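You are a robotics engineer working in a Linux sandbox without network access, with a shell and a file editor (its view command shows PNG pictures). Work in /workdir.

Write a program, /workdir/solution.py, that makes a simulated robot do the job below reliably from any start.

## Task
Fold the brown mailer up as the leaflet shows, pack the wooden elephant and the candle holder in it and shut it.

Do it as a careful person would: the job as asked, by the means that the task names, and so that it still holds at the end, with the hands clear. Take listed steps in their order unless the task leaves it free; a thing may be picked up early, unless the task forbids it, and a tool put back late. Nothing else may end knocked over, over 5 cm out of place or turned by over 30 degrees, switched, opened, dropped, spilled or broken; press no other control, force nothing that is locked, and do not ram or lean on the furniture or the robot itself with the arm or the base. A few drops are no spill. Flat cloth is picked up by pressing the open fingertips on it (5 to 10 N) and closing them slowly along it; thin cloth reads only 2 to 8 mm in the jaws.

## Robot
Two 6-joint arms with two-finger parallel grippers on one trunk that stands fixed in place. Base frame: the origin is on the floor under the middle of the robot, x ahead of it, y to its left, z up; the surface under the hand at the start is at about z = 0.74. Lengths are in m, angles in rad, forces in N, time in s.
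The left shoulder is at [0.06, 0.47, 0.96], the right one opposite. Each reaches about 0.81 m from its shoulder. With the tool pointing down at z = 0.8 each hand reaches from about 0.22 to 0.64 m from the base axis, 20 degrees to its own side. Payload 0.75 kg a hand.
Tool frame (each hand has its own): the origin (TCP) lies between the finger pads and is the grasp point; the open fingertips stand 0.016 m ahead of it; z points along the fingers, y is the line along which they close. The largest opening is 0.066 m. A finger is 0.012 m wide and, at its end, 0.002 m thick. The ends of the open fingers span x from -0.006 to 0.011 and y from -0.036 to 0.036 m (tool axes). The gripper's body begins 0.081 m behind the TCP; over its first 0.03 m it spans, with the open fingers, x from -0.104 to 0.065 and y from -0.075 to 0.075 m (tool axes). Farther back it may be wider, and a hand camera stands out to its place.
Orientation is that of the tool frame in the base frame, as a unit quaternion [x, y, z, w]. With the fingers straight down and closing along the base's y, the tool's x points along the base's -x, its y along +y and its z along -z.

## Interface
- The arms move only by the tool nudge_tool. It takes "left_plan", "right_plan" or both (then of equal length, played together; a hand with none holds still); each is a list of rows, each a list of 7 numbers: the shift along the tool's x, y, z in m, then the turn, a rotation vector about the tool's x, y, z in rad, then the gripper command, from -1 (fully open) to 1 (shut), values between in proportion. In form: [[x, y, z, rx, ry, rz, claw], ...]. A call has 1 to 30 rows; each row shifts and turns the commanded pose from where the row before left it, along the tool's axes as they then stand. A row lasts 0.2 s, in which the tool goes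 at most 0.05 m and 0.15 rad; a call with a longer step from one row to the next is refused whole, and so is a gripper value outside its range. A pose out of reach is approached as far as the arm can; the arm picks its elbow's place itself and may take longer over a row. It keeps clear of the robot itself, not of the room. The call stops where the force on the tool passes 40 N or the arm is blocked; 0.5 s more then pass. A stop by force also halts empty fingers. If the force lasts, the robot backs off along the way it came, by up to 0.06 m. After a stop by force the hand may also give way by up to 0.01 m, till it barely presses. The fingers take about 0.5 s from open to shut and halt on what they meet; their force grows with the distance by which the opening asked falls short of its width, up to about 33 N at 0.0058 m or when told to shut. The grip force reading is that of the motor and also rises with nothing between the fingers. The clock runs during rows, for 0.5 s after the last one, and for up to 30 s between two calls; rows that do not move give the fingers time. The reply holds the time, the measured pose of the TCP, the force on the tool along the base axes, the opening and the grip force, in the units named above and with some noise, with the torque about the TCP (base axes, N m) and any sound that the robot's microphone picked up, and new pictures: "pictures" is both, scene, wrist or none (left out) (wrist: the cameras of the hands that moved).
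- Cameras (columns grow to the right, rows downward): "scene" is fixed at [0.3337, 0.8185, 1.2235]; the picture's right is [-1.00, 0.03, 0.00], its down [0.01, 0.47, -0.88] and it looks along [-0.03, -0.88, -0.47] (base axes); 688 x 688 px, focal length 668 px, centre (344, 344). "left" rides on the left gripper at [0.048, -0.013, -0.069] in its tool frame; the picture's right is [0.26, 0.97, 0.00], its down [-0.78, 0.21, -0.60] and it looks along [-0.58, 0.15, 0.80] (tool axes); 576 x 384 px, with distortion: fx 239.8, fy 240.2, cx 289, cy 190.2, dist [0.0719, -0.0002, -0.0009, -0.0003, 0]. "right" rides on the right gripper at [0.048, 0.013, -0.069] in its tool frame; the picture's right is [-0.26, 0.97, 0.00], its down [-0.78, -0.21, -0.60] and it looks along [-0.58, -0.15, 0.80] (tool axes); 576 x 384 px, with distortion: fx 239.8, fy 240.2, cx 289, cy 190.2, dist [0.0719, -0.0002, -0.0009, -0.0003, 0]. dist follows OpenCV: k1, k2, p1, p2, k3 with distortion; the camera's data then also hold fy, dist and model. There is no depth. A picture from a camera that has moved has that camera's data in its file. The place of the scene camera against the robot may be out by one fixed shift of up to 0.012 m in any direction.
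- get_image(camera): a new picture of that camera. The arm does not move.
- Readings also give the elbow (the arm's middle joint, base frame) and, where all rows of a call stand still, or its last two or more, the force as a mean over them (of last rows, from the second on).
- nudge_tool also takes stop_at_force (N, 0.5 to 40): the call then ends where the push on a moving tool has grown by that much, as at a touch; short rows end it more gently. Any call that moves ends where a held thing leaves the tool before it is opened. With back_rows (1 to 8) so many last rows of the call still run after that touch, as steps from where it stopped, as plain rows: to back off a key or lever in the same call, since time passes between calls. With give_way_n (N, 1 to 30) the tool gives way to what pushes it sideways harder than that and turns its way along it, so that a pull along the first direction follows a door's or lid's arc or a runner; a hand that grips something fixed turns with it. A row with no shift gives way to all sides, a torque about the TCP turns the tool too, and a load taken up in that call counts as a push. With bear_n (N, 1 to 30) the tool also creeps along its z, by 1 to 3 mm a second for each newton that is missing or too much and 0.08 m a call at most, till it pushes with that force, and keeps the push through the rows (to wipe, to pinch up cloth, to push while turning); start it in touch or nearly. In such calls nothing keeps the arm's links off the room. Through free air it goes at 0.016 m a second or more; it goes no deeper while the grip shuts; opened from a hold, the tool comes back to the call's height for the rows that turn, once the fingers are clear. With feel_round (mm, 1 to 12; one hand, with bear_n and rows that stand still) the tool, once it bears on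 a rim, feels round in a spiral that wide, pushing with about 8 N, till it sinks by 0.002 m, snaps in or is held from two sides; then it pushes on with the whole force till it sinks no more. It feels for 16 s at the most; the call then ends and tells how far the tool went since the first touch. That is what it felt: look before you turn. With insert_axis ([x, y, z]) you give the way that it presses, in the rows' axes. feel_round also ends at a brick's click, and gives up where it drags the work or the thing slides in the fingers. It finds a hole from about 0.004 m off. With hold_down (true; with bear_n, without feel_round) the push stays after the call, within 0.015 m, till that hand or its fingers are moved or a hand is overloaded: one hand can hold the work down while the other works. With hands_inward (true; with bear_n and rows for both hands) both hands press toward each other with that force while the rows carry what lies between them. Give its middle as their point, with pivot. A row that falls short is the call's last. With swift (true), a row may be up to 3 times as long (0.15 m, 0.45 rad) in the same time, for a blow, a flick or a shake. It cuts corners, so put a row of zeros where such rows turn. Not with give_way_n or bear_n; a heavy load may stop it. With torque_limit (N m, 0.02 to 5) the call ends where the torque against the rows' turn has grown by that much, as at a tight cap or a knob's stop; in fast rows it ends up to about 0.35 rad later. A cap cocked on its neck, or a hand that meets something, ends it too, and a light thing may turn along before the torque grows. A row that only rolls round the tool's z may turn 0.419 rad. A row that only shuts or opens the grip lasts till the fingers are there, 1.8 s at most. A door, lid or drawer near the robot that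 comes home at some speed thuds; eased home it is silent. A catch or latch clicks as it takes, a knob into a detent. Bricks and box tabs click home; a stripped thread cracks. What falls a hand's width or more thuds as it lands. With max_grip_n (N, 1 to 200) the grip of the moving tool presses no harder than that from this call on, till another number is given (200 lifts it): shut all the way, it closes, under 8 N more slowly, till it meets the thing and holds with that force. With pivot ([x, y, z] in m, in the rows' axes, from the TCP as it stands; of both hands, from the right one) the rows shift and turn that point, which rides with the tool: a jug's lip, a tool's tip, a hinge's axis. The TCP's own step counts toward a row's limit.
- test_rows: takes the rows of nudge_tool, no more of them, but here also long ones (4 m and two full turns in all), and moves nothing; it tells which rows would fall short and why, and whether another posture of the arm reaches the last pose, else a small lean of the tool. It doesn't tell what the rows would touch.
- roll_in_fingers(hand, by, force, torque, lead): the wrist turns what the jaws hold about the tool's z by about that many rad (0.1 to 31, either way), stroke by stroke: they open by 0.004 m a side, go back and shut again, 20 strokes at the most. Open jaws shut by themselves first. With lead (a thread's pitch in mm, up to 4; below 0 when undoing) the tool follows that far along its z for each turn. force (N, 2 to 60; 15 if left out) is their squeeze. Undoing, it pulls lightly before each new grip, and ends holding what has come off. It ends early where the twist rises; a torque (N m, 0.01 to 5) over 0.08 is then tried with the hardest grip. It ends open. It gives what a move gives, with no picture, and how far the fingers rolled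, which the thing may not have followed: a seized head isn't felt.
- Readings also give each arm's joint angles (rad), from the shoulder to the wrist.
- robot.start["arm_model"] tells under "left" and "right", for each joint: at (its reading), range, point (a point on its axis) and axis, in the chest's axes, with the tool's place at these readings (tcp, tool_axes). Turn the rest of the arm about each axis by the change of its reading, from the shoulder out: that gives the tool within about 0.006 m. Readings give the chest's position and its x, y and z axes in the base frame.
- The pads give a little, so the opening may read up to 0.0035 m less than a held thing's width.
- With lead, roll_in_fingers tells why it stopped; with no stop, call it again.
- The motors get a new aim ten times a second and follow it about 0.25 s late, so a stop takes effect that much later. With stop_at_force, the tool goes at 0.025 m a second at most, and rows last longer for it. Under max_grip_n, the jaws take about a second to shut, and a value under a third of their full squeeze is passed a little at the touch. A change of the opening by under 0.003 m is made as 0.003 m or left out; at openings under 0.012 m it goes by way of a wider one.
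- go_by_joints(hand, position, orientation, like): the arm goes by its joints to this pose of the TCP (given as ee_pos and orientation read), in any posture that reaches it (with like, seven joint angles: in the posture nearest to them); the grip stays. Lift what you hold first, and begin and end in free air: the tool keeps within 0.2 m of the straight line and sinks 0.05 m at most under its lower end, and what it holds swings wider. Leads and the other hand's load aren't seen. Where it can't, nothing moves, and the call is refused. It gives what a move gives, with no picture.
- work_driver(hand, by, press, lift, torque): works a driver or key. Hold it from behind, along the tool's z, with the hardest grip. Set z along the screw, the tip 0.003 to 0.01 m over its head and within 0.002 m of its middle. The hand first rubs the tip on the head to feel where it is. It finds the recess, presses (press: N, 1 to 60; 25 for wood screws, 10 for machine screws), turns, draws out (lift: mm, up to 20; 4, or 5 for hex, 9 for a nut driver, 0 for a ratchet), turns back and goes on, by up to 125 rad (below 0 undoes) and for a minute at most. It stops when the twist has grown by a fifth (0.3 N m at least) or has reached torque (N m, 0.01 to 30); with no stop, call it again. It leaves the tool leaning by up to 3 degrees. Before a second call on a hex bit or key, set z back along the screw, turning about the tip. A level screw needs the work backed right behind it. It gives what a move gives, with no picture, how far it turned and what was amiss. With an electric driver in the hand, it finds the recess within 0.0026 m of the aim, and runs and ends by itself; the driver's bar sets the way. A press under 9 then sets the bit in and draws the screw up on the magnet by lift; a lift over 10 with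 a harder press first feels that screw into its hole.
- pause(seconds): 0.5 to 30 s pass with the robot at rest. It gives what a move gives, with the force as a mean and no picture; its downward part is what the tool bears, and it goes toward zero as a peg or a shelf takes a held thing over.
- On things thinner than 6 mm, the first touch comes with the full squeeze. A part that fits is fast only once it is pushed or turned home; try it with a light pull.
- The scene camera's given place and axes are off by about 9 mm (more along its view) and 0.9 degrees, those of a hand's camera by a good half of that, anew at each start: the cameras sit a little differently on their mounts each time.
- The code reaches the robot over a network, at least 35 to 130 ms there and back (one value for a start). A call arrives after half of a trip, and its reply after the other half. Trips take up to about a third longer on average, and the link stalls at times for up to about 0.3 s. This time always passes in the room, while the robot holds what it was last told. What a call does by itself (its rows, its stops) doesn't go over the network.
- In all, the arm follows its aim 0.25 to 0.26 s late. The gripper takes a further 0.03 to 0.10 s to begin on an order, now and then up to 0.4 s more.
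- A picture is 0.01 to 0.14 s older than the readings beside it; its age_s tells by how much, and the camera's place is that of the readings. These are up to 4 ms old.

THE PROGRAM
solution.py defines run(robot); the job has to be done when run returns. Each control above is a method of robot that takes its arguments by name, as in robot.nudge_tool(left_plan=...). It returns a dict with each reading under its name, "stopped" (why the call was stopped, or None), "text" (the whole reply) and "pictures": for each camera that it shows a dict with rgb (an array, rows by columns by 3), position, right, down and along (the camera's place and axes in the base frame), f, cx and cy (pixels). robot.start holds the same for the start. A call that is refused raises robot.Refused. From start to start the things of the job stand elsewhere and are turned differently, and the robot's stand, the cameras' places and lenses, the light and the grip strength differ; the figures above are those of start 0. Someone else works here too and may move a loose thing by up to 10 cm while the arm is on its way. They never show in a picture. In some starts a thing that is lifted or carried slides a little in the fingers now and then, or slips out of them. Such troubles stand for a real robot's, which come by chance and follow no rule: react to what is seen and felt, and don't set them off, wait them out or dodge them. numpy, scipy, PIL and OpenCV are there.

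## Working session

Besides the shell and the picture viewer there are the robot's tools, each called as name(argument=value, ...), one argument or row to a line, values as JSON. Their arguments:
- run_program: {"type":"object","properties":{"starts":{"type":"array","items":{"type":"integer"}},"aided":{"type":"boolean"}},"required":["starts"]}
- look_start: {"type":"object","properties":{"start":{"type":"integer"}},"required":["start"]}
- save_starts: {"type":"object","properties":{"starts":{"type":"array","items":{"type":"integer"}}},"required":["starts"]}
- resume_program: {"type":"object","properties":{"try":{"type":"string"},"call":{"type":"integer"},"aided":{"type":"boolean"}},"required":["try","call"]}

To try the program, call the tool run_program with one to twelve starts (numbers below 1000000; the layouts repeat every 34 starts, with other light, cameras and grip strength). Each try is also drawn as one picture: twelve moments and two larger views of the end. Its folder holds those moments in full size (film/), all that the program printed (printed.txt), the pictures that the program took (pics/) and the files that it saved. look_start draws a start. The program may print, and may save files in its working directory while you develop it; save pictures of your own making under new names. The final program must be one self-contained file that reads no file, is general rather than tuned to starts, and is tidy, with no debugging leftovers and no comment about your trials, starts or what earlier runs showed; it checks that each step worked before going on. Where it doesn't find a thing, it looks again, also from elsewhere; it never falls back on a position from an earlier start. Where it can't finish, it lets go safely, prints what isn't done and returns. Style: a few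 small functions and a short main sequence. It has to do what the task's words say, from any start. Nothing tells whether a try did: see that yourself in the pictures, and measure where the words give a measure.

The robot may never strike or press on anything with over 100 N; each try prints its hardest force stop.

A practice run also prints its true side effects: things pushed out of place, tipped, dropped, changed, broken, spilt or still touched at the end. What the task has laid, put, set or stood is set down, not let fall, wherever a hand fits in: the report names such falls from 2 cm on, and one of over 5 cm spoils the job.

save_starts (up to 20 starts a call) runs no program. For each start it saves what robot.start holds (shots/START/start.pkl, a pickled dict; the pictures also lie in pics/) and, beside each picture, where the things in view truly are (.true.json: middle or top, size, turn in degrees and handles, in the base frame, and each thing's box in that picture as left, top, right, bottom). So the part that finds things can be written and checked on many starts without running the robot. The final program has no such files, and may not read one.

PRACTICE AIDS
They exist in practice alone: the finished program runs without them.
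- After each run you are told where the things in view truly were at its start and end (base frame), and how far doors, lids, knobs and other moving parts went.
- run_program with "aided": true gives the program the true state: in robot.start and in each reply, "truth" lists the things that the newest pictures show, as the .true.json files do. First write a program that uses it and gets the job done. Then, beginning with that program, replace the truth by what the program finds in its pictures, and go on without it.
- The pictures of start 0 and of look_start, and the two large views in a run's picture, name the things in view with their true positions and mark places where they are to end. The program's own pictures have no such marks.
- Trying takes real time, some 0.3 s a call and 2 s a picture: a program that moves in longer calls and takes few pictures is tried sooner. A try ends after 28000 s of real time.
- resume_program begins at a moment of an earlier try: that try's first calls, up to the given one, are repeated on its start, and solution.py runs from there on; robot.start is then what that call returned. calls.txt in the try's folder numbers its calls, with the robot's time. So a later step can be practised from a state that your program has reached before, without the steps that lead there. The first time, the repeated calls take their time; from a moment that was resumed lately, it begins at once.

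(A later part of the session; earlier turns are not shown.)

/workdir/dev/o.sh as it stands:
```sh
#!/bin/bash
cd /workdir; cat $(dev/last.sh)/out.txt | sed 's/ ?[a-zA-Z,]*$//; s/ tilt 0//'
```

```bash
cd /workdir; cat dev/steps.py
```

```text
DOWN=np.array([0,0,-1.])
def pad(roll,gap=.066): return np.array([.002,-np.sign(roll)*gap/2,.016])
def shift(way,d): return (way[0]+np.array(d)/1000,*way[1:3])
def flip(s,at,az,tilt,roll=0): return (at[0],s*at[1],at[2]),lean(s*az,tilt,s*roll)
def press(g,h,u,v,az,tilt,roll=0,force=15,w=3,claw=1,off=(0,0)):
    R=lean(az,tilt,roll); P=lambda d,f=0:g.put(np.array([u,v,w+d])+np.array([*off,0])*max(0,d-8)/77,R,claw=claw,push=DOWN*f); g.exit=getattr(g,'exit',{}); g.exit[h]=[P(0),P(8),P(30),P(85)]
    travel(g,**{h:P(85)})
    g.go(**{h:[P(50),P(20),P(8),P(0),P(0,force),P(0,force)]},tag='press')
def braced(g,h,ways,share=.7,**kw):
    o=OTHER[h]; down=g.push[o]*UP
    return g.go(**{h:ways,o:[(*g.goal[o],None,down-share*np.array(w[3])*[1,1,0]) for w in ways]},**kw)
def unpress(g,h,up=85):
    g.go(**{h:g.exit[h]},tag='')
FOLDED=np.array([.55,-.3,1.95])
def park(g,*hands):
    for h in hands:
        if np.abs(g.qd[h][:3]-FOLDED).max()>.06: g.jump(h,np.r_[FOLDED,g.qd[h][3:]])
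def travel(g,bend=True,**ways):
    L={}; park(g,*ways)
    for h,w in ways.items():
        q=posture(h,*w[:2],bend)
        if q is None: raise RuntimeError('reach travel')
        g.jump(h,np.r_[FOLDED,q[3:]]); g.jump(h,q); L[h]=[(q,None,w[2])]
    g.go(**L)
def slide(g,to,u=30,v=75,tilt=12):
    W=lambda w,f=0:{h:g.put((u,v*SIDE[h],w),lean(-SIDE[h]*90,tilt),claw=1,push=DOWN*f) for h in HANDS}
    both=lambda L:{h:[x[h] for x in L] for h in HANDS}
    travel(g,**W(90))
    g.go(**both([W(20),W(8),W(3),W(3,10),W(3,10)]),tag='grab')
    b0=g.box.copy(); L=[]; n=int(np.ceil(max(np.linalg.norm((to-b0)[:2])/.008,abs(to-b0)[2]/.05)))
    for t in np.arange(1,n+1)/n: g.box=b0+(to-b0)*t; L.append(W(3,10))
    g.go(**both(L),tag='slide')
    g.go(**both([W(3),W(9),W(90)]),tag='off')
def crack(g,h,hinge,out,r0,roll,top=45,name=None,force=10,lift=1.5,tilt=8,gap=66):
    """lift a flat flap by its edge with the pad of one finger, far enough for it to stay a little raised"""
    az=np.degrees(np.arctan2(-out[1],-out[0])); o=np.array([*out,0.]); c=np.array([*hinge,0.]); R=lean(az,tilt,roll)
    P=lambda r,w,f=(0,0,0):g.put(c+o*r+UP*w,R,pad(roll,gap/1000),1-gap/33,f)
    travel(g,**{h:P(r0+15,70)})
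    braced(g,h,[P(r0+10,20),P(r0+10,8),P(r0+10,0),P(r0+6,-1,DOWN*2),P(r0+2,-1,DOWN*2),P(r0-1,-1,DOWN*2-o*2),P(r0-1,-1,DOWN*3-o*force/2),P(r0-1,-1,DOWN*3-o*force)],tag='edge')
    def arc(a):
        co,si=np.cos(rad(a)),np.sin(rad(a)); r=np.interp(a,[15,50],[r0-1,r0-3])
        return P(r*co,r*si,-np.interp(a,[20,45],[force,force*.7])*(o*co+UP*si)+lift*min(a/25,1)*(UP*co-o*si))
    braced(g,h,[arc(a) for a in np.r_[np.arange(0,24,1.5),np.linspace(25,top,(top-22)//3)]],tag='crack',fold={name:top})
    braced(g,h,[P(r0+12,r0*np.sin(rad(top))),P(r0+15,80)],tag='cracked',fold={name:top*.45})
def astride(g,a,v,tilt,n=0,r=121):
    Q=ry(-rad(a)); return g.put([59,0,0]+Q@[r,v,n],Q@lean(-90,tilt,-90),pad(-90),-1)
def back_wall(g):
    press(g,'right',185,-50,90,35)
    crack(g,'left',(190,82),(0,1),51,-90,name='lw')
    unpress(g,'right'); locate(g)
    press(g,'right',-28,-40,180,2,force=17)
    P=lambda *a,**k:astride(g,*a,**k)
    travel(g,-1,left=P(0,160,60,80))
    g.go(left=[P(0,160,60,50),P(0,150,60,12),P(0,148,60,1),P(0,135,60,0),P(0,120,60,0),P(0,105,60,2),P(1,92,60,1)],tag='under',fold=dict(lw=26))
    tilt=lambda a:np.interp(a,[0,10,30,50,90],[60,68,88,100,110]); arc=lambda a:P(a,70,tilt(a))
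    g.go(left=[P(a,92,tilt(a)) for a in(3,6,10,15,20,30,40,48)],tag='raise',fold=dict(B=42))
    g.go(left=[P(a,92,tilt(a)) for a in(35,20,12)]+[arc(12)],tag='deep',fold=dict(B=17))
    g.go(left=[arc(a) for a in(20,30,40,50,60,70,80,90,97)],tag='raise',fold=dict(B=90,lid=7))
    wait(g,5)
    g.go(left=[arc(a) for a in(85,70,55,45)]+[P(45,210,95)],tag='back',fold=dict(B=50,lid=0))
    unpress(g,'right'); park(g,'left')
def back_over(g):
    a0=see(g,'B',50)
    press(g,'right',0,-148,90,42,claw=-1,force=18)
    arc=lambda a,v=72,n=0:astride(g,a,v,np.interp(a,[20,50,90,145],[72,90,110,130]),n,r=np.interp(a,[50,150],[135,115]))
    travel(g,-1,left=arc(a0,190,-18))
    g.go(left=[arc(a0,72,-18),*[arc(a) for a in range(60,101,10)]],tag='up',fold=dict(B=95,lid=5))
    g.go(left=[arc(a) for a in range(110,151,10)],tag='over',fold=dict(B=145,lid=8),pictures='scene')
    wait(g,10)
    g.go(left=[arc(a) for a in(135,120,105,90,75)],tag='back',fold=dict(B=85,lid=0))
    g.go(left=arc(75,210),tag='out',pictures='scene')
    unpress(g,'right'); park(g,'left','right')
def front_wall(g):
    press(g,'right',-19,-80,96,41,19,force=20,off=(0,-60))
    crack(g,'left',(-59,-64),(-1,0),61,90,name='F',lift=2,force=14,tilt=14,gap=46)
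    park(g,'left'); unpress(g,'right'); locate(g)
def front_over(g):
    a0=see(g,'F',18)
    press(g,'right',22,-165,90,42,claw=-1,force=17)
    def arc(a,out=0,up=0,f=0):
        d=rad(max(0,63-a)); r,n=61-10*np.cos(d),10*np.sin(d); co,si=np.cos(rad(a)),np.sin(rad(a))
        return g.put((-59-r*co-n*si-out,-36,r*si-n*co+up),lean(0,np.interp(a,[45,148],[22,33]),90),pad(90),-1,f*np.array([si,0,co]))
    travel(g,left=arc(a0,14,70))
    braced(g,'left',[arc(a0,14,15),arc(a0,14),arc(a0,4),*[arc(a,f=min(4,(a-a0)/8)) for a in range(int(a0)+2,101,6)]],tag='up',fold=dict(F=95))
    braced(g,'left',[arc(a,f=5) for a in range(108,149,8)],tag='over',fold=dict(F=145),pictures='scene')
    wait(g,10)
    braced(g,'left',[arc(a) for a in(135,120,105,90,75)]+[arc(75,0,70)],tag='back',fold=dict(F=85))
    park(g,'left'); unpress(g,'right'); park(g,'right')
def thing(g,name):
    if getattr(g,'dry',0): return {'wooden elephant':(np.array([.392,.263]),-159),'candle holder':(np.array([.349,-.339]),0)}[name]
    g.r=dict(g.r,**g.robot.get_image(camera='scene')); g.n+=1; t=truth(g.r)[name]; return np.array(t['centre'][:2])+[.0074,0],t['yaw']
def pick(g,h,xy,az,z=.003):
    R=lean(az,0); P=lambda dz,c:(np.r_[xy,TABLE+z+dz]-R@[.002,0,.016],R,c)
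    travel(g,**{h:P(.09,-1)}); g.go(**{h:[P(.02,-1),P(0,-1)]},tag='down'); g.go(**{h:P(0,1)},hold=5,max_grip_n=15,tag='grip'); g.go(**{h:P(.1,1)},tag='lift')
def place(g,h,xy,az,z=.003,gap=-1):
    R=lean(az,0); P=lambda dz,c:(np.r_[xy,TABLE+z+dz]-R@[.002,0,.016],R,c)
    g.go(**{h:[P(.1,1),P(.015,1),P(0,1)]},tag='lower'); g.go(**{h:P(0,gap)},hold=4,max_grip_n=200); g.go(**{h:P(.1,gap)},tag='placed')
def clear_items(g):
    xy,yaw=thing(g,'wooden elephant'); az=(yaw+90)%180-90; pick(g,'left',xy,az); place(g,'left',(.27,.45),az); park(g,'left')
    xy,yaw=thing(g,'candle holder'); pick(g,'right',xy,20); place(g,'right',(.27,-.45),20); park(g,'right')
def see(g,k,guess):
    if getattr(g,'dry',0): return guess
    if np.isnan(ang(g,k)): g.r=dict(g.r,**g.robot.get_image(camera='scene')); g.n+=1
    a=ang(g,k); return guess if np.isnan(a) else a
def locate(g):
    if not getattr(g,'dry',0): relocate(g)
def on_panel(fold,k,u,v,n=0):
    R,t=placed(fold)[k]; return R@[u,v,n]+t
def ear_way(g,s,wall,fold,a,az,tilt,roll,r=38,h=24,n=4):
    e=-1 if wall=='F' else 1; k='lr'[s<0]+wall.lower()+'e'
    return g.put(on_panel(dict(fold,**{k:a}),k,e*(59+h),s*(90+r),-n),lean(s*az,tilt,s*roll),claw=1)
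def hold_base(g,s):
    press(g,'right' if s>0 else 'left',-22,-32*s,65*s,10,-29*s,force=17,off=(0,-20*s))
def ears(g,s):
    h='left' if s>0 else 'right'
    for wall,az in(('B',(-104,-61)),('F',(-93,-102))):
        fo=dict(g.fold,**{wall:see(g,wall,82)}); k='lr'[s<0]+wall.lower()+'e'
        P=lambda a,**kw:ear_way(g,s,wall,fo,a,np.interp(a,[0,155],az),52,90,**kw)
        if wall=='B': travel(g,-1,**{h:shift(P(-20,r=90),(0,0,60))})
        g.go(**{h:[shift(P(-20,r=90),(0,0,60)),P(-20,r=50),P(-20),P(0)]},tag='at '+k)
        g.go(**{h:[P(a) for a in range(10,101,10)]},tag='in',fold={k:95})
        g.go(**{h:[P(a) for a in range(110,161,10)]},tag='over',fold={k:155},pictures='scene')
        wait(g,6)
        g.go(**{h:[P(a) for a in(140,120,100,85,70)]+[shift(P(70),rz(g.box[2])@(0,s*70,60))]},tag='back',fold={k:88})
    park(g,h)
def jaws(g,s,u,outer,inner,side=0):
    """the two finger tips at (v, w) places in the plane across the side wall"""
    o,i=np.array(outer,float),np.array(inner,float); d=i-o; gap=min(66,np.linalg.norm(d)); tilt=np.degrees(np.arctan2(d[1],-d[0]))
    return tipway(g,s,u,o,tilt,gap,side)
def tipway(g,s,u,o,tilt,gap=66,side=0):
    return g.put((u,s*o[0],o[1]),lean(-90*s,tilt,-90*s)@ry(rad(-side)),pad(-90*s,gap/1000),1-gap/33)
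def raise_way(g,s,a,u=0,side=0):
    r=np.interp(a,[0,90],[77,72]); co,si=np.cos(rad(a)),np.sin(rad(a))
    return tipway(g,s,u,(93.3+r*co+1*si,2+r*si),np.interp(a,[0,60],[57,76]),66,side)
ROLL=[((97,40),(75,96)),((97,40),(60,90)),((97,38),(51,74)),((96,32),(49,56)),((96,26),(54,42)),((96,22),(63,30)),((96,22),(73,24)),((96,24),(84,24))]
def hold_side(g,s):
    press(g,'right' if s>0 else 'left',-12,-45*s,90*s,13,-72*s,force=17,off=(0,0))
def nudge_walls(g,s):
    h='left' if s>0 else 'right'
    for wall,e,az in(('B',1,-115),('F',-1,-80)):
        P=lambda a:g.put(on_panel({wall:a},wall,e*(59+42),s*80,-5),lean(s*az,55,s*90),claw=1)
        away=rz(g.box[2])@(0,s*70,50)
        if wall=='B': travel(g,-1,**{h:shift(P(45),away)})
        g.go(**{h:[shift(P(45),away),P(45),P(70),P(80),P(92)]},tag='wall',fold={wall:88}); g.go(**{h:[P(70),shift(P(70),away)]},tag='off',fold={wall:83})
    park(g,h)
def side_wall(g,s):
    h='left' if s>0 else 'right'; k=h[0]
    crack(g,h,(0,161.1*s),(0,s),59.4,-90*s,top=70,name=k+'i',force=12)
    g.go(**{h:[tipway(g,s,0,(245,60),57),tipway(g,s,0,(240,12),57),tipway(g,s,0,(230,1),57),tipway(g,s,0,(200,1),57),tipway(g,s,0,(180,1),57),raise_way(g,s,0)]},tag='under',fold={k+'i':32})
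    for A in((4,8,12,20,30,45),(60,70,80,90)): g.go(**{h:[raise_way(g,s,a) for a in A]},tag='raise',fold={k+'o':A[-1]},pictures='scene')
    g.mark('p7')
def roll(g,s):
    h='left' if s>0 else 'right'; k=h[0]
    g.go(**{h:[raise_way(g,s,a) for a in(75,60,48)]+[tipway(g,s,0,(185,57),76)]},tag='back',fold={k+'o':50},pictures='scene')
    g.go(**{h:[jaws(g,s,-8,(185,40),(163,96)),jaws(g,s,-8,(160,40),(138,96))]},tag='again',pictures='scene')
    for i,(x,ph) in enumerate(zip(ROLL,(40,55,82,100,120,140,160,180))):
        g.go(**{h:jaws(g,s,-8,*x,27*np.interp(i,[1.6,4.7],[0,1]))},step=.01,turn=.06,tag='roll',fold={k+'o':90,k+'i':min(ph,90),k+'t':max(0,ph-90)},pictures='both' if i in(3,5,7) else 'scene')
    g.go(**{h:(*g.goal[h],1)},hold=5,tag='pinch',pictures='scene'); g.mark('p8')
    for f in(5,10,15,20): g.go(**{h:(*g.goal[h],1,DOWN*f)},hold=2,tag='down',pictures='scene')
    g.go(**{h:(*g.goal[h],1)})
    g.go(**{h:(*g.goal[h],.3)},hold=3,tag='open',pictures='scene'); g.go(**{h:shift((*g.goal[h],.3),(0,0,90))},tag='out',pictures='scene')
def pushed(g,way,f): return (*way[:3],rz(g.box[2])@np.array(f,float))
def roll2(g,s):
    h='left' if s>0 else 'right'; k=h[0]; o=OTHER[h]
    g.go(**{h:[raise_way(g,s,a) for a in(75,60,48)]+[tipway(g,s,0,(185,57),76)]},tag='back',fold={k+'o':50})
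    g.go(**{h:[jaws(g,s,6,(185,40),(163,96)),jaws(g,s,6,(160,40),(138,96))]},tag='again')
    g.go(**{h:[jaws(g,s,6,(97,40),(75,96))]},step=.01,tag='roll',fold={k+'o':90})
    g.go(**{h:[jaws(g,s,6,*x) for x in(((97,40),(60,90)),((97,36),(53,74)),((96,26),(56,60)))]},step=.01,turn=.06,tag='roll',fold={k+'i':100},pictures='scene')
    W=jaws(g,s,6,(96,24),(78,62))
    g.go(**{h:[pushed(g,jaws(g,s,6,(96,25),(66,59)),(0,0,-4)),pushed(g,W,(0,0,-10))]},step=.01,turn=.06,tag='clamp',fold={k+'i':110},pictures='scene'); g.mark('p8')
    P=lambda v,w,t=29,f=(0,0,0):pushed(g,g.put((-18,s*v,w),lean(74*s,t,-121*s),claw=1),f)
    g.go(**{o:[g.exit[o][0],g.exit[o][1],P(-10,60,25),P(45,72,30)]},tag='above')
    for v,w,ph in((50,48,120),(60,34,138),(72,22,162),(83,15,180)): g.go(**{o:P(v,w)},step=.006,tag='tuck',fold={k+'i':90,k+'t':ph-90},pictures='scene')
    g.go(**{o:P(83,15,f=(0,5*s,0))},hold=2,tag='home',pictures='scene')
    for f in(15,20,25): g.go(**{h:pushed(g,W,(0,0,-f))},hold=3,tag='press',pictures='scene')
    g.go(**{o:[P(83,15),P(50,40)]},tag='off',pictures='scene')
    g.go(**{h:[W,shift(W,(0,0,12)),shift(W,(0,s*70,30))]},tag='off',pictures='scene')
def side2(g,s):
    h='left' if s>0 else 'right'; k=h[0]; o=OTHER[h]
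    G=lambda w,c,u=-60,f=0:g.put((u,-62*s,w),lean(90*s,8,180),claw=c,push=DOWN*f)
    travel(g,**{o:G(110,-.7,-72)}); travel(g,**{h:tipway(g,s,-10,(250,60),57)})
    g.go(**{o:[G(70,-.7,-72),G(30,-.7,-72)]},tag='astride'); g.go(**{o:G(30,1,-62)},hold=4,tag='grip'); g.go(**{o:G(55,1)},tag='lift',pictures='scene')
    g.go(**{h:[tipway(g,s,-10,(245,12),57),tipway(g,s,-10,(235,1),57),tipway(g,s,-10,(215,1),57),tipway(g,s,-10,(195,1),57)]},tag='under',pictures='scene')
    g.go(**{o:[G(30,1),G(30,1,f=8)]},step=.008,tag='down',fold={k+'o':8},pictures='scene'); g.mark('p7')
    def arc(a): return tipway(g,s,-10,(93.3+102*np.cos(rad(a))+2*np.sin(rad(a)),1+102*np.sin(rad(a))),np.interp(a,[0,50],[57,70]))
    for A in((4,8,12,20,30,45),(60,70,80,90)): g.go(**{h:[arc(a) for a in A]},tag='raise',fold={k+'o':A[-1]},pictures='scene')
    for ph in(15,30,50,75,100): g.go(**{h:tipway(g,s,-10,(94-42*np.sin(rad(ph)),64+42*np.cos(rad(ph))),np.interp(ph,[0,100],[70,50]))},step=.008,tag='bend',fold={k+'t':ph},pictures='scene')
    g.go(**{h:[tipway(g,s,-10,(70,100),60),tipway(g,s,-10,(120,110),65),tipway(g,s,-10,(185,80),70)]},tag='back',fold={k+'t':55,k+'o':50},pictures='scene'); g.mark('p8')
def roll3(g,s):
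    h='left' if s>0 else 'right'; k=h[0]
    g.go(**{h:[jaws(g,s,-8,(185,40),(163,96)),jaws(g,s,-8,(160,40),(138,96))]},tag='again',pictures='scene')
    for i,(x,ph) in enumerate(zip(ROLL,(55,60,82,100,120,140,160,180))):
        g.go(**{h:jaws(g,s,-8,*x,27*np.interp(i,[1.6,4.7],[0,1]))},step=.01,turn=.06,tag='roll',fold={k+'o':90,k+'t':min(ph,90),k+'i':max(0,ph-90)},pictures='scene')
    g.go(**{h:(*g.goal[h],1)},hold=5,tag='pinch',pictures='scene')
    g.go(**{h:(*g.goal[h],.3)},hold=3,tag='open',pictures='scene'); g.go(**{h:shift((*g.goal[h],.3),(0,0,90))},tag='out',pictures='scene')
def G_front(g,s,w,c,u=-60,f=0): return g.put((u,-62*s,w),lean(90*s,8,180),claw=c,push=DOWN*f)
def right_back(g):
    arc=lambda a,v=72,n=0:astride(g,a,v,np.interp(a,[20,50,90,145],[72,90,110,130]),n,r=np.interp(a,[50,150],[135,115]))
    travel(g,-1,left=arc(65,190,-10))
    g.go(left=[arc(65,72,-10),*[arc(a) for a in(70,80,90,96)]],tag='up',fold=dict(B=92,lid=5)); wait(g,3)
    g.go(left=[arc(a) for a in(85,75)]+[arc(75,210)],tag='back',fold=dict(B=83,lid=0),pictures='scene'); park(g,'left')
def side2(g,s):
    h='left' if s>0 else 'right'; k=h[0]; o=OTHER[h]
    G=lambda *a,**k:G_front(g,s,*a,**k)
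    travel(g,**{o:G(110,-.7,-72)})
    g.go(**{o:[G(70,-.7,-72),G(30,-.7,-72)]},tag='astride'); g.go(**{o:G(30,1,-62)},hold=4,tag='grip',fold=dict(F=90)); g.go(**{o:G(30,1,f=8)})
    right_back(g)
    travel(g,**{h:tipway(g,s,-10,(250,60),57)})
    g.go(**{o:G(55,1)},tag='lift',pictures='scene')
    g.go(**{h:[tipway(g,s,-10,(245,12),57),tipway(g,s,-10,(235,1),57),tipway(g,s,-10,(215,1),57),tipway(g,s,-10,(195,1),57)]},tag='under')
    g.go(**{o:[G(30,1),G(30,1,f=8)]},step=.008,tag='down',fold={k+'o':8},pictures='scene'); g.mark('p7')
    def arc(a): return tipway(g,s,-10,(93.3+102*np.cos(rad(a))+2*np.sin(rad(a)),1+102*np.sin(rad(a))),np.interp(a,[0,50],[57,70]))
    for A in((4,8,12,20,30,45,60,70,80,90),): g.go(**{h:[arc(a) for a in A]},tag='raise',fold={k+'o':A[-1]},pictures='scene')
    for ph in(30,50,70,85,100,115): g.go(**{h:tipway(g,s,-10,(94-42*np.sin(rad(ph)),66+42*np.cos(rad(ph))),np.interp(ph,[0,115],[70,40]),66,np.interp(ph,[40,110],[0,20]))},step=.008,tag='bend',fold={k+'t':ph},pictures='scene')
    g.go(**{h:[tipway(g,s,-10,(70,100),60),tipway(g,s,-10,(120,110),65),tipway(g,s,-10,(185,80),70)]},tag='back',fold={k+'t':55,k+'o':50},pictures='scene'); g.mark('p8')
def behind(g,a,v=66,n=4):
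    I=lambda *x:np.interp(a,[45,90,150],x)
    return g.put(on_panel({'B':a},'B',59+I(115,95,58),v,-n),lean(I(-105,-128,-130),I(80,80,45),I(-22,0,-35)),claw=1)
def back_hard(g,top=170):
    a0=see(g,'B',45)
    press(g,'right',-10,-155,90,42,claw=-1,force=18)
    travel(g,-1,left=behind(g,a0,190,20))
    g.go(left=[behind(g,a0,66,20),*[behind(g,a) for a in range(50,131,10)]],tag='up',fold=dict(B=128,lid=2),pictures='scene')
    g.go(left=[behind(g,a) for a in range(140,top+1,10)],tag='over',fold=dict(B=150),pictures='scene')
    wait(g,6)
    g.go(left=[behind(g,a) for a in(150,135,120,105,90,75)],tag='back',fold=dict(B=88,lid=0))
    g.go(left=behind(g,75,190),tag='out',pictures='scene')
    park(g,'left'); unpress(g,'right'); park(g,'right')
def front_up(g):
    press(g,'right',-18,-16,99,11,-82,force=17,off=(0,-20))
    crack(g,'left',(-88,90),(0,1),54,-90,name='lfe',top=50,force=7)
    def E(a,v=103,w=2,gap=44):
        Q=ry(rad(a)); return g.put([-59,0,1.5]+Q@[-38,v,w],Q@lean(-90,47,-90)@ry(rad(-a*.3)),pad(-90,gap/1000),1-gap/33)
    travel(g,-1,left=E(0,170,70))
    g.go(left=[E(0,165,12),E(0,155,1),E(0,125,1),E(0,110,5)],tag='under',fold=dict(lfe=30))
    g.go(left=[E(0,101,9,gap) for gap in(44,36,28,20,12,4,0)],hold=3,tag='pinch',pictures='scene')
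    g.go(left=[E(a,101,9,0) for a in range(4,41,4)],tag='crack',fold=dict(F=40),pictures='scene')
    wait(g,2)
    g.go(left=[E(a,101,9,0) for a in(35,28,22)]+[E(20,103,6,20),E(20,150,35,30)],tag='back',fold=dict(F=20,lfe=22),pictures='scene')
    def P(a,v=78,dw=0):
        I=lambda *x:np.interp(a,[10,60],x)
        return g.put((-59-46*np.cos(rad(a))-6*np.sin(rad(a)),v,1+46*np.sin(rad(a))+dw),lean(I(-90,-63),I(57,60),I(-90,-71)),pad(-90),-1)
    g.go(left=[P(0,165,20),P(0,150,2),P(0,105,2),P(0,90,2),P(0,78,2)],tag='under',pictures='scene')
    g.go(left=[P(a) for a in(10,18,25,35,45)],tag='raise',fold=dict(F=45),pictures='scene')
    g.go(left=[P(a) for a in range(55,106,10)],tag='raise',fold=dict(F=100),pictures='scene')
    wait(g,4)
    g.go(left=[P(a) for a in(90,70,55,45)]+[P(45,170,30)],tag='back',fold=dict(F=60,lfe=20),pictures='scene')
    park(g,'left'); unpress(g,'right'); park(g,'right')
def G_front(g,s,w=30,c=1,u=-59,f=0): return g.put((u,-60*s,w),lean(90*s,8,180),claw=c,push=DOWN*f)
def hold_front(g,s,to=None):
    o='right' if s>0 else 'left'; a=see(g,'F',55); u=-59-32/np.tan(rad(a)); G=lambda *a,**k:G_front(g,s,*a,**k)
    travel(g,**{o:G(110,-1,u)})
    g.go(**{o:[G(70,-1,u),G(30,-1,u)]},tag='astride'); g.go(**{o:G(36,.8,-60)},step=.005,hold=2); g.go(**{o:[G(30,.7),G(30,.7),G(30,.7),G(30,1)]},hold=3,tag='grip',fold=dict(F=90))
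    if to is not None: g.box=np.array(to,float)
    g.go(**{o:[G(),G(),G(f=10)]},step=.01,tag='hold',pictures='scene')
def let_front(g,s):
    o='right' if s>0 else 'left'; G=lambda *a,**k:G_front(g,s,*a,**k)
    g.go(**{o:[G(),G(30,0,-66),G(30,-1,-72),G(30,-1,-72),G(110,-1,-72)]},tag='let',fold=dict(F=60),pictures='scene'); park(g,o)
def ears(g,s):
    h='left' if s>0 else 'right'
    for wall,az in(('B',(-104,-61)),('F',(-93,-102))):
        k='lr'[s<0]+wall.lower()+'e'; fo=dict(g.fold,**{wall:see(g,wall,86)}); a0=min(0,see(g,k,-26))-20
        P=lambda a,**kw:ear_way(g,s,wall,fo,a,np.interp(a,[0,155],az),52,90,**kw)
        if wall=='B': travel(g,-1,**{h:shift(P(a0,r=90),(0,0,60))})
        g.go(**{h:[shift(P(a0,r=90),(0,0,60)),P(a0,r=50),P(a0),P(0)]},tag='at '+k)
        g.go(**{h:[P(a) for a in range(10,101,10)]},tag='in',fold={k:95})
        g.go(**{h:[P(a) for a in np.linspace(110,160 if wall=='B' else 143,5)]},tag='over',fold={k:155},pictures='scene')
        wait(g,5)
        g.go(**{h:[P(a) for a in(140,120,100,85,70)]+[shift(P(70),rz(g.box[2])@(0,s*70,60))]},tag='back',fold={k:88},pictures='scene')
    park(g,h)
def right_back(g,s):
    h='left' if s>0 else 'right'
    def P(a,v=66,n=4): return g.put(on_panel({'B':a},'B',59+95,v*s,-n),lean(-128*s,80,0),claw=1)
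    travel(g,-1,**{h:P(70,190,15)})
    g.go(**{h:[P(70,66,15),P(75),P(85),P(95)]},tag='up',fold=dict(B=92)); wait(g,1)
    g.go(**{h:[P(85),P(78),P(78,190)]},tag='back',fold=dict(B=88),pictures='scene'); park(g,h)
def outer_wall(g,s):
    h='left' if s>0 else 'right'; k=h[0]; o=OTHER[h]; G=lambda *a,**k:G_front(g,s,*a,**k)
    travel(g,**{h:tipway(g,s,-10,(250,60),57)})
    g.go(**{o:G(55)},tag='lift',pictures='scene')
    g.go(**{h:[tipway(g,s,-10,(245,12),57),tipway(g,s,-10,(235,1),57),tipway(g,s,-10,(215,1),57),tipway(g,s,-10,(195,1),57)]},tag='under')
    g.go(**{o:[G(),G(f=10)]},step=.008,tag='down',fold={k+'o':8},pictures='scene')
    def arc(a): return tipway(g,s,-10,(93.3+102*np.cos(rad(a))+2*np.sin(rad(a)),1+102*np.sin(rad(a))),np.interp(a,[0,50],[57,70]))
    g.go(**{h:[arc(a) for a in(4,8,12,20,30,45,60,70,80,90)]},tag='raise',fold={k+'o':90},pictures='scene')
    for ph in(30,50,70,85,100): g.go(**{h:tipway(g,s,-10,(94-42*np.sin(rad(ph)),66+42*np.cos(rad(ph))),np.interp(ph,[0,115],[70,40]),66,np.interp(ph,[40,110],[0,20]))},step=.008,tag='bend',fold={k+'t':ph},pictures='scene')
    g.go(**{h:[tipway(g,s,-10,(70,100),60),tipway(g,s,-10,(120,110),65),tipway(g,s,-10,(185,80),70)]},tag='back',fold={k+'t':55,k+'o':50},pictures='scene')
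EAR={'B':(-1,(-112,-60),(45,55),(150,91),28),'F':(1,(-68,-103),(50,51),(-27,-119),22)}
def ears(g,s):
    h='left' if s>0 else 'right'
    for wall in'BF':
        k='lr'[s<0]+wall.lower()+'e'; fo=dict(g.fold,**{wall:see(g,wall,88)}); a0=min(0,see(g,k,-26*(wall=='B')))-19; bend,*O,hh=EAR[wall]
        P=lambda a,**kw:ear_way(g,s,wall,fo,a,*[np.interp(a,[-45 if wall=='B' else -18,158],o) for o in O],h=hh,**kw)
        travel(g,bend,**{h:shift(P(a0,r=80),(0,0,60))})
        g.go(**{h:[P(a0,r=50),P(a0),P(0)]},tag='at '+k)
        g.go(**{h:[P(a) for a in range(10,101,10)]},tag='in',fold={k:95})
        g.go(**{h:[P(a) for a in np.linspace(110,160 if wall=='B' else 143,5)]},tag='over',fold={k:155},pictures='scene')
        wait(g,5)
        g.go(**{h:[P(a) for a in(140,120,100,85,70)]+[shift(P(70),rz(g.box[2])@(0,s*70,60))]},tag='back',fold={k:88},pictures='scene')
    park(g,h)
def right_back(g,s):
    h='left' if s>0 else 'right'
    def arc(a,v=72,n=0):
        Q=ry(-rad(a)); return g.put([59,0,0]+Q@[121,v*s,n],Q@lean(-90*s,np.interp(a,[50,90],[90,110]),-90*s),pad(-90*s),-1)
    travel(g,-1,**{h:arc(68,190,-10)})
    g.go(**{h:[arc(68,72,-10),*[arc(a) for a in(75,85,98)]]},tag='up',fold=dict(B=92,lid=5)); wait(g,1)
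    g.go(**{h:[arc(a) for a in(85,78)]+[arc(78,210)]},tag='back',fold=dict(B=88,lid=0),pictures='scene'); park(g,h)
def right_back(g,s):
    h='left' if s>0 else 'right'
    def arc(a,v=72,n=0,gap=66):
        Q=ry(-rad(a)); return g.put([59,0,0]+Q@[121,v*s,n],Q@lean(-90*s,np.interp(a,[50,90],[90,112]),-90*s),pad(-90*s,gap/1000),1-gap/33)
    travel(g,-1,**{h:arc(68,190,-10)})
    g.go(**{h:[arc(68,72,-10),*[arc(a) for a in(75,85,96)]]},tag='up',fold=dict(B=92,lid=5))
    g.go(**{h:[arc(96,86,-2,gap) for gap in(66,50,35,20,8,0)]},hold=8,tag='flatten',fold={h[0]+'w':-20},pictures='scene')
    g.go(**{h:[arc(92,86,-2,20),arc(88,86,-2,50),arc(84,86,-6,66),arc(84,210,-30)]},tag='back',fold={'B':88,'lid':0,h[0]+'w':0},pictures='scene'); park(g,h)
ROLL=[((97,40),(75,96)),((97,40),(60,90)),((97,38),(50,72)),((97,30),(45,52)),((96,22),(47,35)),((96,16),(56,23)),((96,13),(65,16)),((96,12),(72,12))]
def roll3(g,s):
    h='left' if s>0 else 'right'; k=h[0]
    g.go(**{h:[jaws(g,s,-8,(185,40),(163,96)),jaws(g,s,-8,(160,40),(138,96))]},tag='again')
    for i,(x,ph) in enumerate(zip(ROLL,(55,60,82,105,125,143,155,165))):
        g.go(**{h:jaws(g,s,-8,*x,27*np.interp(i,[1.6,4.7],[0,1]))},step=.01,turn=.06,tag='roll',fold={k+'o':90,k+'t':min(ph,90),k+'i':max(0,ph-90)},pictures='scene' if i>3 else 'none')
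    W=jaws(g,s,-8,(95,12),(84,12),27)
    g.go(**{h:W},hold=3,tag='close',fold={k+'i':90},pictures='scene')
    g.go(**{h:(*W[:2],1)},hold=5,tag='pinch',pictures='both')
    g.go(**{h:pushed(g,(*W[:2],1),(0,8*s,0))},hold=5,tag='push',pictures='scene')
    g.go(**{h:[(*W[:2],1),(*W[:2],.3)]},hold=3,tag='open',pictures='scene'); g.go(**{h:shift((*g.goal[h],.3),(0,0,100))},tag='out',pictures='scene')
```

```bash
cd /workdir; cat dev/calib.py dev/check.py dev/dry.py dev/opt.py; dev/o.sh | tail -30
```

```text
HALF=np.array([(-120,11),(-120,90),(-118.5,92),(-116,120),(-101,144),(-62,144),(-60,146),(-60,154.3),(-57,161),(-53,220.5),(53,220.5),(57,161),(60,154.3),(60,146),(62,144),(101,144),(116,120),(118.5,92),(122.5,86),(128.5,100),(141,114),(156,126),(170,133),(210,133),(228,82),(234.6,82),(236,77),(266,77),(281.5,72.5),(288,62),(290,52),(290,0)])/1000
def samples(half=HALF,gap=0.005):
    P=[];N=[]
    for s in(1,-1):
        h=half*[1,s]
        for i,(a,b) in enumerate(zip(h[:-1],h[1:])):
            L=np.linalg.norm(b-a)
            if L<0.012: continue
            d=(b-a)/L
            for t in np.arange(0.003,L-0.002,gap): P.append(a+d*t);N.append(np.array([-d[1],d[0]])*s)
    return np.c_[P,np.zeros(len(P))],np.c_[N,np.zeros(len(P))]
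def project(cam,C,Rc,X):
    x=(X-C)@Rc; z=np.maximum(x[:,2],1e-3); a,b=x[:,0]/z,x[:,1]/z
    if 'dist' in cam:
        k1,k2,p1,p2,k3=cam['dist']; r=np.minimum(a*a+b*b,9); g=1+k1*r+k2*r*r+k3*r**3
        a,b=a*g+2*p1*a*b+p2*(r+2*a*a),b*g+p1*(r+2*b*b)+2*p2*a*b
    return np.c_[cam['cx']-.5+cam['f']*a,cam['cy']-.5+cam.get('fy',cam['f'])*b]
def campose(cam): return np.array(cam['position']),Rot.from_matrix(np.column_stack([cam['right'],cam['down'],cam['along']])).as_matrix()
def fit_flat(cam,box,C0,R0,wide=1.):
    rgb=cam['rgb'].astype('f'); L=np.log(rgb[...,2]+rgb[...,1]*.3+10); dark=cv2.morphologyEx((rgb.max(2)<0.42*np.percentile(rgb.max(2),70)).astype('u1'),cv2.MORPH_OPEN,np.ones((7,7)))
    bad=cv2.dilate(dark,np.ones((9,9)))
    P,N=samples(); P=P@rz(box[2]).T+[box[0],box[1],0.743]; N=N@rz(box[2]).T
    P[:,2]-=0.003*(((C0-P)*N).sum(1)>0)
    pose=lambda x:(C0+x[:3],rotv(x[3:])@R0)
    G=cv2.GaussianBlur(L,(0,0),3);gx=cv2.Sobel(G,-1,1,0)/8*(1-bad);gy=cv2.Sobel(G,-1,0,1)/8*(1-bad)
    def score(x):
        C,R=pose(x);a=project(cam,C,R,P);n=project(cam,C,R,P+N*.001)-a;n/=np.linalg.norm(n,axis=1)[:,None]+1e-9
        v=map_coordinates(gx,a.T[::-1],order=0)*n[:,0]+map_coordinates(gy,a.T[::-1],order=0)*n[:,1];return np.clip(v,-.03,.03).sum()
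    rng=np.random.default_rng(0);x=np.zeros(6);best=score(x)
    for sc in[1]*int(1200*wide)+[.4]*400+[.15]*200:
        y=x*(sc<1)+rng.normal(size=6)*sc*wide*np.array([.005,.005,.005,.035,.035,.025]);v=score(y)
        if v>best:x,best=y,v
    for W,sig in((10,1.5),(6,1.2),(4,1),(3,.8),(2.5,.8)):
        G=cv2.GaussianBlur(L,(0,0),sig)
        C,R=pose(x);a=project(cam,C,R,P);t=project(cam,C,R,P+np.cross(UP,N)*.001)-a;n=np.c_[t[:,1],-t[:,0]];n/=np.linalg.norm(n,axis=1)[:,None]+1e-9
        n*=np.sign(((project(cam,C,R,P+N*.001)-a)*n).sum(1))[:,None]
        ts=np.arange(-W-1,W+1.01,.25);S=a[:,None]+ts[None,:,None]*n[:,None];co=[S[...,1],S[...,0]]
        v=map_coordinates(G,co,order=1,mode='nearest');d=v[:,8:]-v[:,:-8];k=d.argmax(1)
        ok=(map_coordinates(bad,co,order=0,cval=1).max(1)==0)&(d.max(1)>.06)&(k>0)&(k<d.shape[1]-1)&(((P-C)@R)[:,2]>.03)
        e=a+ts[k+4][:,None]*n
        f=lambda x:np.r_[((project(cam,*pose(x),P[ok])-e[ok])*n[ok]).sum(1),x[:3]/.03,x[3:]/.2]
        r=least_squares(f,x,loss='cauchy',f_scale=max(.4,W/6),x_scale=[.001]*3+[.005]*3);x=r.x
    cov=np.linalg.inv(r.jac.T@r.jac+np.eye(6))+np.diag([.0006]*3+[.002]*3)**2
    return pose(x),ok.sum(),np.median(np.abs(r.fun[:-6])),np.linalg.cholesky(np.linalg.inv(cov)).T
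def camera_pose(h,q,off,mount,eye):
    p,R=fk(h,q+off); return p+R@(eye[0]+mount[:3]),R@rotv(mount[3:])@eye[1]
def solve_cal(g,views,box0):
    def f(x):
        o=[]
        for h,q,eye,(C,R),W,box in views:
            k=3+12*HANDS.index(h); Cm,Rm=camera_pose(h,q,x[k:k+6],x[k+6:k+12],eye)
            T=rz(x[2]-box[2]); Cw=T@(C-[box[0],box[1],0])+[x[0],x[1],0]
            o.append(W@np.r_[Cm-Cw,logr(Rm@(T@R).T)])
        return np.r_[np.ravel(o),(x[:3]-box0)/[.03,.03,.1],x[3:]/np.tile([.025,.015,.015,.04,.04,.04,.004,.004,.004,.007,.007,.007],2)]
    r=least_squares(f,np.r_[box0,np.zeros(24)],loss='soft_l1',f_scale=2); x=r.x
    g.box=x[:3].copy()
    for i,h in enumerate(HANDS): g.off[h]=x[3+12*i:9+12*i]; g.mount[h]=x[9+12*i:15+12*i]
    return np.sqrt((r.fun[:-27].reshape(-1,6)**2).mean(1))
def calibrate(g):
    m=truth(g.r)['brown mailer']; g.box=np.array([*m['centre'][:2],rad(m['yaw']+90)]); box0=g.box.copy(); c=np.r_[g.box[:2],TABLE]
    g.park={h:(np.array([0.28,0.36*SIDE[h],1.0]),lean(-SIDE[h]*30,0)) for h in HANDS}
    g.go(**g.park,pictures='scene'); views=[]
    for h in HANDS:
        s=SIDE[h]
        for (dx,dy,z,az,tilt,roll) in [(0,.1,.18,0,-20,0),(0,.1,.12,-60,-15,0),(-.03,.16,.10,-90,30,0),(-.0,.14,.12,-90,35,70),(0.05,.12,.12,-90,30,-70),(0.08,.10,.15,-120,0,0),(0.0,.0,.10,-60,10,0)]:
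            r=g.go(**{h:(c+[dx,dy*s,z],lean(az*s,tilt,roll*s))},pictures='wrist',hold=2,tag='cal'); cam=r['pictures'][h]
            p,R=g.read(h); C0,R0=campose(cam); eye=(R.T@(C0-p),R.T@R0)
            P,n,med,W=fit_flat(cam,g.box,*camera_pose(h,g.q(h),g.off[h],g.mount[h],eye))
            if n>60 and med<.5: views.append((h,g.q(h),eye,P,W,g.box.copy()))
        g.go(**{h:g.park[h]})
    say('cal',solve_cal(g,views,box0).round(1),g.box,box0,*[(np.degrees(g.off[h]).round(1),(g.mount[h]*1000).round(1)) for h in HANDS])
    for h in HANDS: g.goal[h]=g.pose(h)
    g.mark('cal')
from scipy.spatial import cKDTree
def boxpts(x0,x1,y0,y1,z0,z1,d=7):
    a=[np.linspace(l,h,max(2,int((h-l)/d)+1)) for l,h in((x0,x1),(y0,y1),(z0,z1))];P=np.stack(np.meshgrid(*a,indexing='ij'),-1).reshape(-1,3)
    return P[(np.isclose(P,[x0,y0,z0])|np.isclose(P,[x1,y1,z1])).any(1)]
def fingerpts():
    S=np.array([(16,-4,9,0,2),(-34,-21,15,4,22),(-54,-28,29,6,27),(-81,-22,30,8,27)]);P=[]
    for z in np.r_[np.arange(16,-30,-3),np.arange(-30,-82,-5)]:
        x0,x1,y0,y1=[np.interp(-z,-S[:,0],S[:,i]) for i in(1,2,3,4)];P.append(boxpts(x0,x1,y0,y1,z,z,4))
    P=np.unique(np.vstack(P),axis=0);return P
FING=fingerpts()
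PARTS={'rail':boxpts(-22,30,-77,77,-108,-81),'bigcam':boxpts(-115,-62,-22,22,-150,-100),'neck':boxpts(-62,-30,-10,10,-140,-115),'wrist':boxpts(-40,20,-30,30,-200,-108)}
def handpts(h,q,claw,f=None):
    p,R,pts,ax=fk(h,q,True);o=33*(1-claw)/2;s=-SIDE[h]
    L=dict(PARTS,cam=boxpts(40,68,13*s-14,13*s+14,-95,-66));F=np.vstack([FING+[0,o,0],(FING+[0,o,0])*[1,-1,1]])
    L['tip']=F[F[:,2]>4];L['finger']=F[F[:,2]<=4]
    W={k:p*1000+v@R.T for k,v in L.items()}
    e,w=pts[2]*1000,pts[4]*1000;d=unit(w-e);a=unit(np.cross(d,UP));b=np.cross(d,a)
    W['arm']=np.array([e+(w-e)*t+30*(a*np.cos(c)+b*np.sin(c)) for t in np.linspace(0,1.05,25) for c in np.arange(0,6.2,.6)])
    return W
def paneldist(P,poly):
    poly=np.array(poly,float);a=poly;b=np.roll(poly,-1,0);d=b-a;r=P[:,None,:2]-a
    t=np.clip((r*d).sum(2)/((d*d).sum(1)+1e-9),0,1);e=np.linalg.norm(r-t[...,None]*d,axis=2).min(1)
    cr=((a[:,1]>P[:,1:2])!=(b[:,1]>P[:,1:2]))&(P[:,0:1]<a[:,0]+d[:,0]*(P[:,1:2]-a[:,1])/(d[:,1]+1e-9));e[cr.sum(1)%2==1]=0
    return np.hypot(e,np.maximum(abs(P[:,2])-1.5,0))
def draw(W,T,box,tag):
    ims=[]
    for M in(np.array([[0,-1,0],[-1,0,0]]),np.array([[0,-1,0],[0,0,-1]]),np.array([[1,0,0],[0,0,-1]])):
        im=np.full((330,400,3),255,np.uint8);o=np.array([200,165 if M[1,0] else 300]);px=lambda P:(P@M.T*.75+o).astype(np.int32)
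        for h,c in(('left',(0,0,200)),('right',(200,0,0))):
            P=px((np.vstack(list(W[h].values()))-[box[0]*1000,box[1]*1000,740])@rz(box[2]));P=P[(P>=0).all(1)&(P<[400,330]).all(1)];im[P[:,1],P[:,0]]=c
        for k,(R,t) in T.items(): cv2.polylines(im,[px(np.c_[PANELS[k][3],np.zeros(len(PANELS[k][3]))]@R.T+t)],True,(0,110,0),1)
        x=175-box[0]*1000;cv2.polylines(im,[px(np.array([(x-200,300,90),(x,300,90),(x,-300,90),(x,-300,50),(x-200,-300,50)]))],False,(90,90,90))
        ims.append(im)
    im=np.hstack(ims);cv2.putText(im,tag,(3,14),0,.5,(0,0,0));return im
prev={};shots=[];want=sys.argv[1:];last={}
for n,(tag,paths,box,fold) in enumerate(f.frames):
    m=max(map(len,paths.values()));worst={}
    key=tag.split()[0] if tag else ''
    for i in sorted(set([*range(0,m,2),m-1])):
        fo=fold[min(len(fold)-1,int(round((i+1)/m*len(fold)-1)))] if isinstance(fold,list) else {k:prev.get(k,0)+(fold[k]-prev.get(k,0))*(i+1)/m for k in fold}
        T=placed(fo);W={h:handpts(h,*paths[h][min(i,len(paths[h])-1)]) for h in HANDS}
        def note(k,d,lim):
            if d<lim and d<worst.get(k,(99,))[0]: worst[k]=(d,i)
        for h in HANDS:
            q=paths[h][min(i,len(paths[h])-1)][0];note(f'{h[0]}.limit',np.degrees(margin(q)),6);note(f'{h[0]}.elbow',np.degrees(q[2]-BEND),22)
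            w=paths[h][min(i,len(paths[h])-1)]
            if len(w)>2 and np.any(w[2]):
                for part,P in handpts(h,q+jac(h,q)[:3].T@w[2]/GAIN,w[1]).items(): note(f'{h[0]}.{part}/cmdplat',np.hypot(np.maximum(P[:,0]-175,0),np.maximum(P[:,2]-830,0)).min(),10)
            for part,P in W[h].items():
                if part!='tip': note(f'{h[0]}.{part}/table',P[:,2].min()-740,2 if part=='finger' else 10)
                note(f'{h[0]}.{part}/platform',np.hypot(np.maximum(P[:,0]-175,0),np.maximum(P[:,2]-830,0)).min(),10)
                note(f'{h[0]}.{part}/leaflet',(560+np.maximum(P[:,2]-740,0)*.4-P[:,0])[P[:,2]<960].min(initial=99),0)
                if part=='tip': continue
                B=(P-[box[0]*1000,box[1]*1000,740])@rz(box[2])
                if np.abs(B).max(1).min()>300: continue
                for k,(R,t) in T.items():
                    L=(B-t)@R;L=L[abs(L[:,2])<12]
                    if len(L): note(f'{h[0]}.{part}/{k}',paneldist(L,PANELS[k][3]).min(),1.5 if part=='finger' else 8)
        note('hands',cKDTree(np.vstack(list(W['left'].values()))).query(np.vstack(list(W['right'].values())),distance_upper_bound=30)[0].min(),20)
    prev=fo
    old,last=last,worst;worst={k:v for k,v in worst.items() if k not in old or v[0]<old[k][0]-1}
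    if worst: print(n,tag,f'({m})',' '.join(f'{k}={d:.0f}@{i}' for k,(d,i) in worst.items()))
    if 'q' in want: print('   ',n,tag,*[paths[h][-1][0].round(1) for h in HANDS])
    if str(n) in want or tag in want: shots.append(draw(W,T,box,f'{n} {tag}'))
if shots: cv2.imwrite('/workdir/pics/a.png',np.vstack(shots))
import sys,os,pickle,numpy as np
os.makedirs('/tmp/dry',exist_ok=True);src=open('/workdir/solution.py').read();os.chdir('/tmp/dry')
M={};exec(compile(src,'solution.py','exec'),M);globals().update(M)
class Fake:
    Refused=KeyboardInterrupt
    def __init__(s): s.start=pickle.load(open('/workdir/shots/5/start.pkl','rb'));s.g=None;s.frames=[]
    def reply(s):
        g=s.g;r=dict(stopped=None,text='',time=0,pictures={})
        for h in HANDS:
            q=g.qd[h]-g.off[h] if h in g.qd else reach(h,*g.goal[h],g.qc[h])-g.off[h];p,R=fk(h,q)
            r.update({h+'_ee_pos':p,h+'_orientation':Rot.from_matrix(R).as_quat(),h+'_joint angles':np.insert(q,2,0),h+'_wrist_force':[0,0,0],h+'_grip_width':.033*(1-g.claw[h])})
        return r
    def nudge_tool(s,**kw): return s.reply()
    pause=get_image=nudge_tool
    def go_by_joints(s,hand,like,**kw):
        s.g.qd[hand]=np.delete(like,2)+s.g.off[hand];return s.reply()
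f=Fake();g=Rig(f);f.g=g
if STATE: g.restore(STATE);g.r=f.reply()
g.dry=True
rep=g.report
def report(tag,hands):
    f.frames.append((tag,{h:list(g.path[h]) if h in g.path and h in hands else [(g.q(h)+g.off[h],g.claw[h])] for h in HANDS},g.box.copy(),dict(getattr(g,'fold',{}))));rep(tag,hands)
g.report=report
try: main(g)
except RuntimeError as e: print('FAIL',e)
pickle.dump(f.frames,open('/tmp/dry/frames.pkl','wb'));print('calls',g.n)
if os.path.exists('/workdir/dev/check.py'): exec(open('/workdir/dev/check.py').read())
# static clearance search: exec this, then search(frames, {name:(lo,hi)})
NOOUT=1
for _f in('base','model','steps'): exec(open(f'/workdir/dev/{_f}.py').read())
_c=open('/workdir/dev/check.py').read();exec(_c[:_c.index('prev={}')])
class G(Rig):
    def __init__(s,box): s.box=np.array(box,float)
g=G([.356,0,0])
def score(frames,verbose=False,pics=None):
    worst={};q={};ims=[]
    def note(k,d,i):
        if d<worst.get(k,(99,))[0]: worst[k]=(d,i)
    for i,(ways,fold,touch) in enumerate(frames):
        W={};T=placed(fold)
        for h in HANDS:
            if h not in ways: W[h]=handpts(h,np.r_[FOLDED,0,1.4,0],1);continue
            w=ways[h];a=reach(h,*w[:2],q[h]) if h in q else posture(h,*w[:2],ways.get('bend'+h[0],True))
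            if a is None: return -99-i
            if h in q: note(h[0]+'.swing',(1.5-abs(a-q[h])[3])*30,i)
            q[h]=a;W[h]=handpts(h,a,w[2]);note(h[0]+'.limit',np.degrees(margin(a))*1.5,i);note(h[0]+'.elbow',np.degrees(a[2]-BEND)-15,i)
            note(h[0]+'.sing',abs(a[4])*30+8*(abs(a[3])<.3),i)
            for part,P in W[h].items():
                if part not in('tip','finger'): note(f'{h[0]}.{part}/table',P[:,2].min()-740,i)
                if part=='finger': note(f'{h[0]}.{part}/table',(P[:,2].min()-740)*5+8,i)
                note(f'{h[0]}.{part}/platform',np.hypot(np.maximum(P[:,0]-175,0),np.maximum(P[:,2]-830,0)).min(),i)
                note(f'{h[0]}.{part}/leaflet',(575+np.maximum(P[:,2]-740,0)*.4-P[:,0])[P[:,2]<960].min(initial=99),i)
                B=(P-[g.box[0]*1000,g.box[1]*1000,740])@rz(g.box[2])
                for k,(R,t) in T.items():
                    if part in('tip','finger') and (h[0]+'.'+k in touch or abs(R[2,2]-1)<1e-6 and t[2]<2): continue
                    L=(B-t)@R;pp=np.array(PANELS[k][3]);L=L[(abs(L[:,2])<25)&(L[:,:2]>pp.min(0)-25).all(1)&(L[:,:2]<pp.max(0)+25).all(1)]
                    if len(L): d=paneldist(L,pp);note(f'{h[0]}.{part}/{k}',d.min()*(2 if part in('tip','finger') else 1)-(d<4).sum()**.5,i)
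        if all(h in ways for h in HANDS):
            A,B=[np.vstack(list(W[h].values())) for h in HANDS];d=cKDTree(A).query(B,distance_upper_bound=40)[0];note('hands',min(d.min(),40)-5-(d<10).sum()**.5,i)
        if pics and i in pics: ims.append(draw(W,T,g.box,str(i)))
    if ims: cv2.imwrite('/workdir/pics/a.png',np.vstack(ims))
    v=sorted(worst.items(),key=lambda x:x[1][0])
    if verbose: print('  ',' '.join(f'{k}={d:.0f}@{i}' for k,(d,i) in v[:7]),*[x.round(1) for x in q.values()])
    d=np.array([x[1][0] for x in v]);return -3*np.log(np.exp(-d/3).sum())
def search(make,space,secs=40,bonus=lambda **p:0,x0=None,seed=0,pics=None):
    rng=np.random.default_rng(seed);K=list(space);lo,hi=np.array([space[k] for k in K],float).T;t0=time.time();pool=[]
    def f(x): p=dict(zip(K,x));return score(make(**p))+bonus(**p)
    if x0: x=np.array([x0[k] for k in K],float);pool.append((f(x),x))
    while time.time()-t0<secs:
        u=(time.time()-t0)/secs
        if u<.3 and not x0: x=rng.uniform(lo,hi)
        else: x=np.clip(pool[int(rng.integers(0,min(len(pool),max(1,int(8*(1-u))))))][1]+rng.normal(size=len(K))*(hi-lo)*.15*(1.1-u)*(rng.random(len(K))<.5),lo,hi)
        pool.append((f(x),x));pool.sort(key=lambda a:-a[0])
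    p=dict(zip(K,pool[0][1].round()));print(len(pool),round(pool[0][0],1),{k:int(v) for k,v in p.items()});score(make(**p),True,pics);return p
#228 again |l e[-2  1 -2] r0 F[-7  4  4] w60  || [0.383, -0.001, 0.741] 0
#229 roll |l e[-1  1 -2] r1 F[-7  6  4] w60  || lbe=88 lo=81
#230 roll |l e[-1  0 -1] r0 F[-2  2 -5] w63  || lo=86 lt=56
#231 roll |l e[-1  0  1] r0 F[ 1  1 -4] w57  || lt=76 li=5
#232 roll |l e[0 0 2] r1 F[-6  8  5] w57  || lbe=92 lo=90 lt=88 li=17
#233 roll |l e[ 0 -1  2] r1 F[-6  7  5] w51  || lt=93 li=33
#234 roll |l e[-1 -2  2] r0 F[-4  7  4] w41  || B=86 lfe=91 lbe=90 lt=98 li=46
#235 roll |l e[-1 -3  3] r1 F[-6  9  5] w31  || li=58
  slipped in row 3
#237 roll |l e[ 1 -4  7] r1 F[-8 14 15] w24  || [0.384, -0.001, 0.742] 0 lt=89 li=73
#238 close |l e[ 1 -7  7] r2 F[  2 -10   0] w19  || [0.384, -0.001, 0.741] 0 lt=82 li=86
#239 pinch |l e[ 1 -6  7] r2 F[ 2 -7  2] w18  || lt=80 li=89
#240 push |l e[ 2 -1  8] r1 F[  0 -16   1] w8  || lt=71 li=109
#241 open |l e[ 3 -1  8] r1 F[ 2 -4  0] w23  || 
#242 out |l e[ 0  4 -2] r0 F[ 0  2 -6] w23  || 
MARK q8 call 242
```

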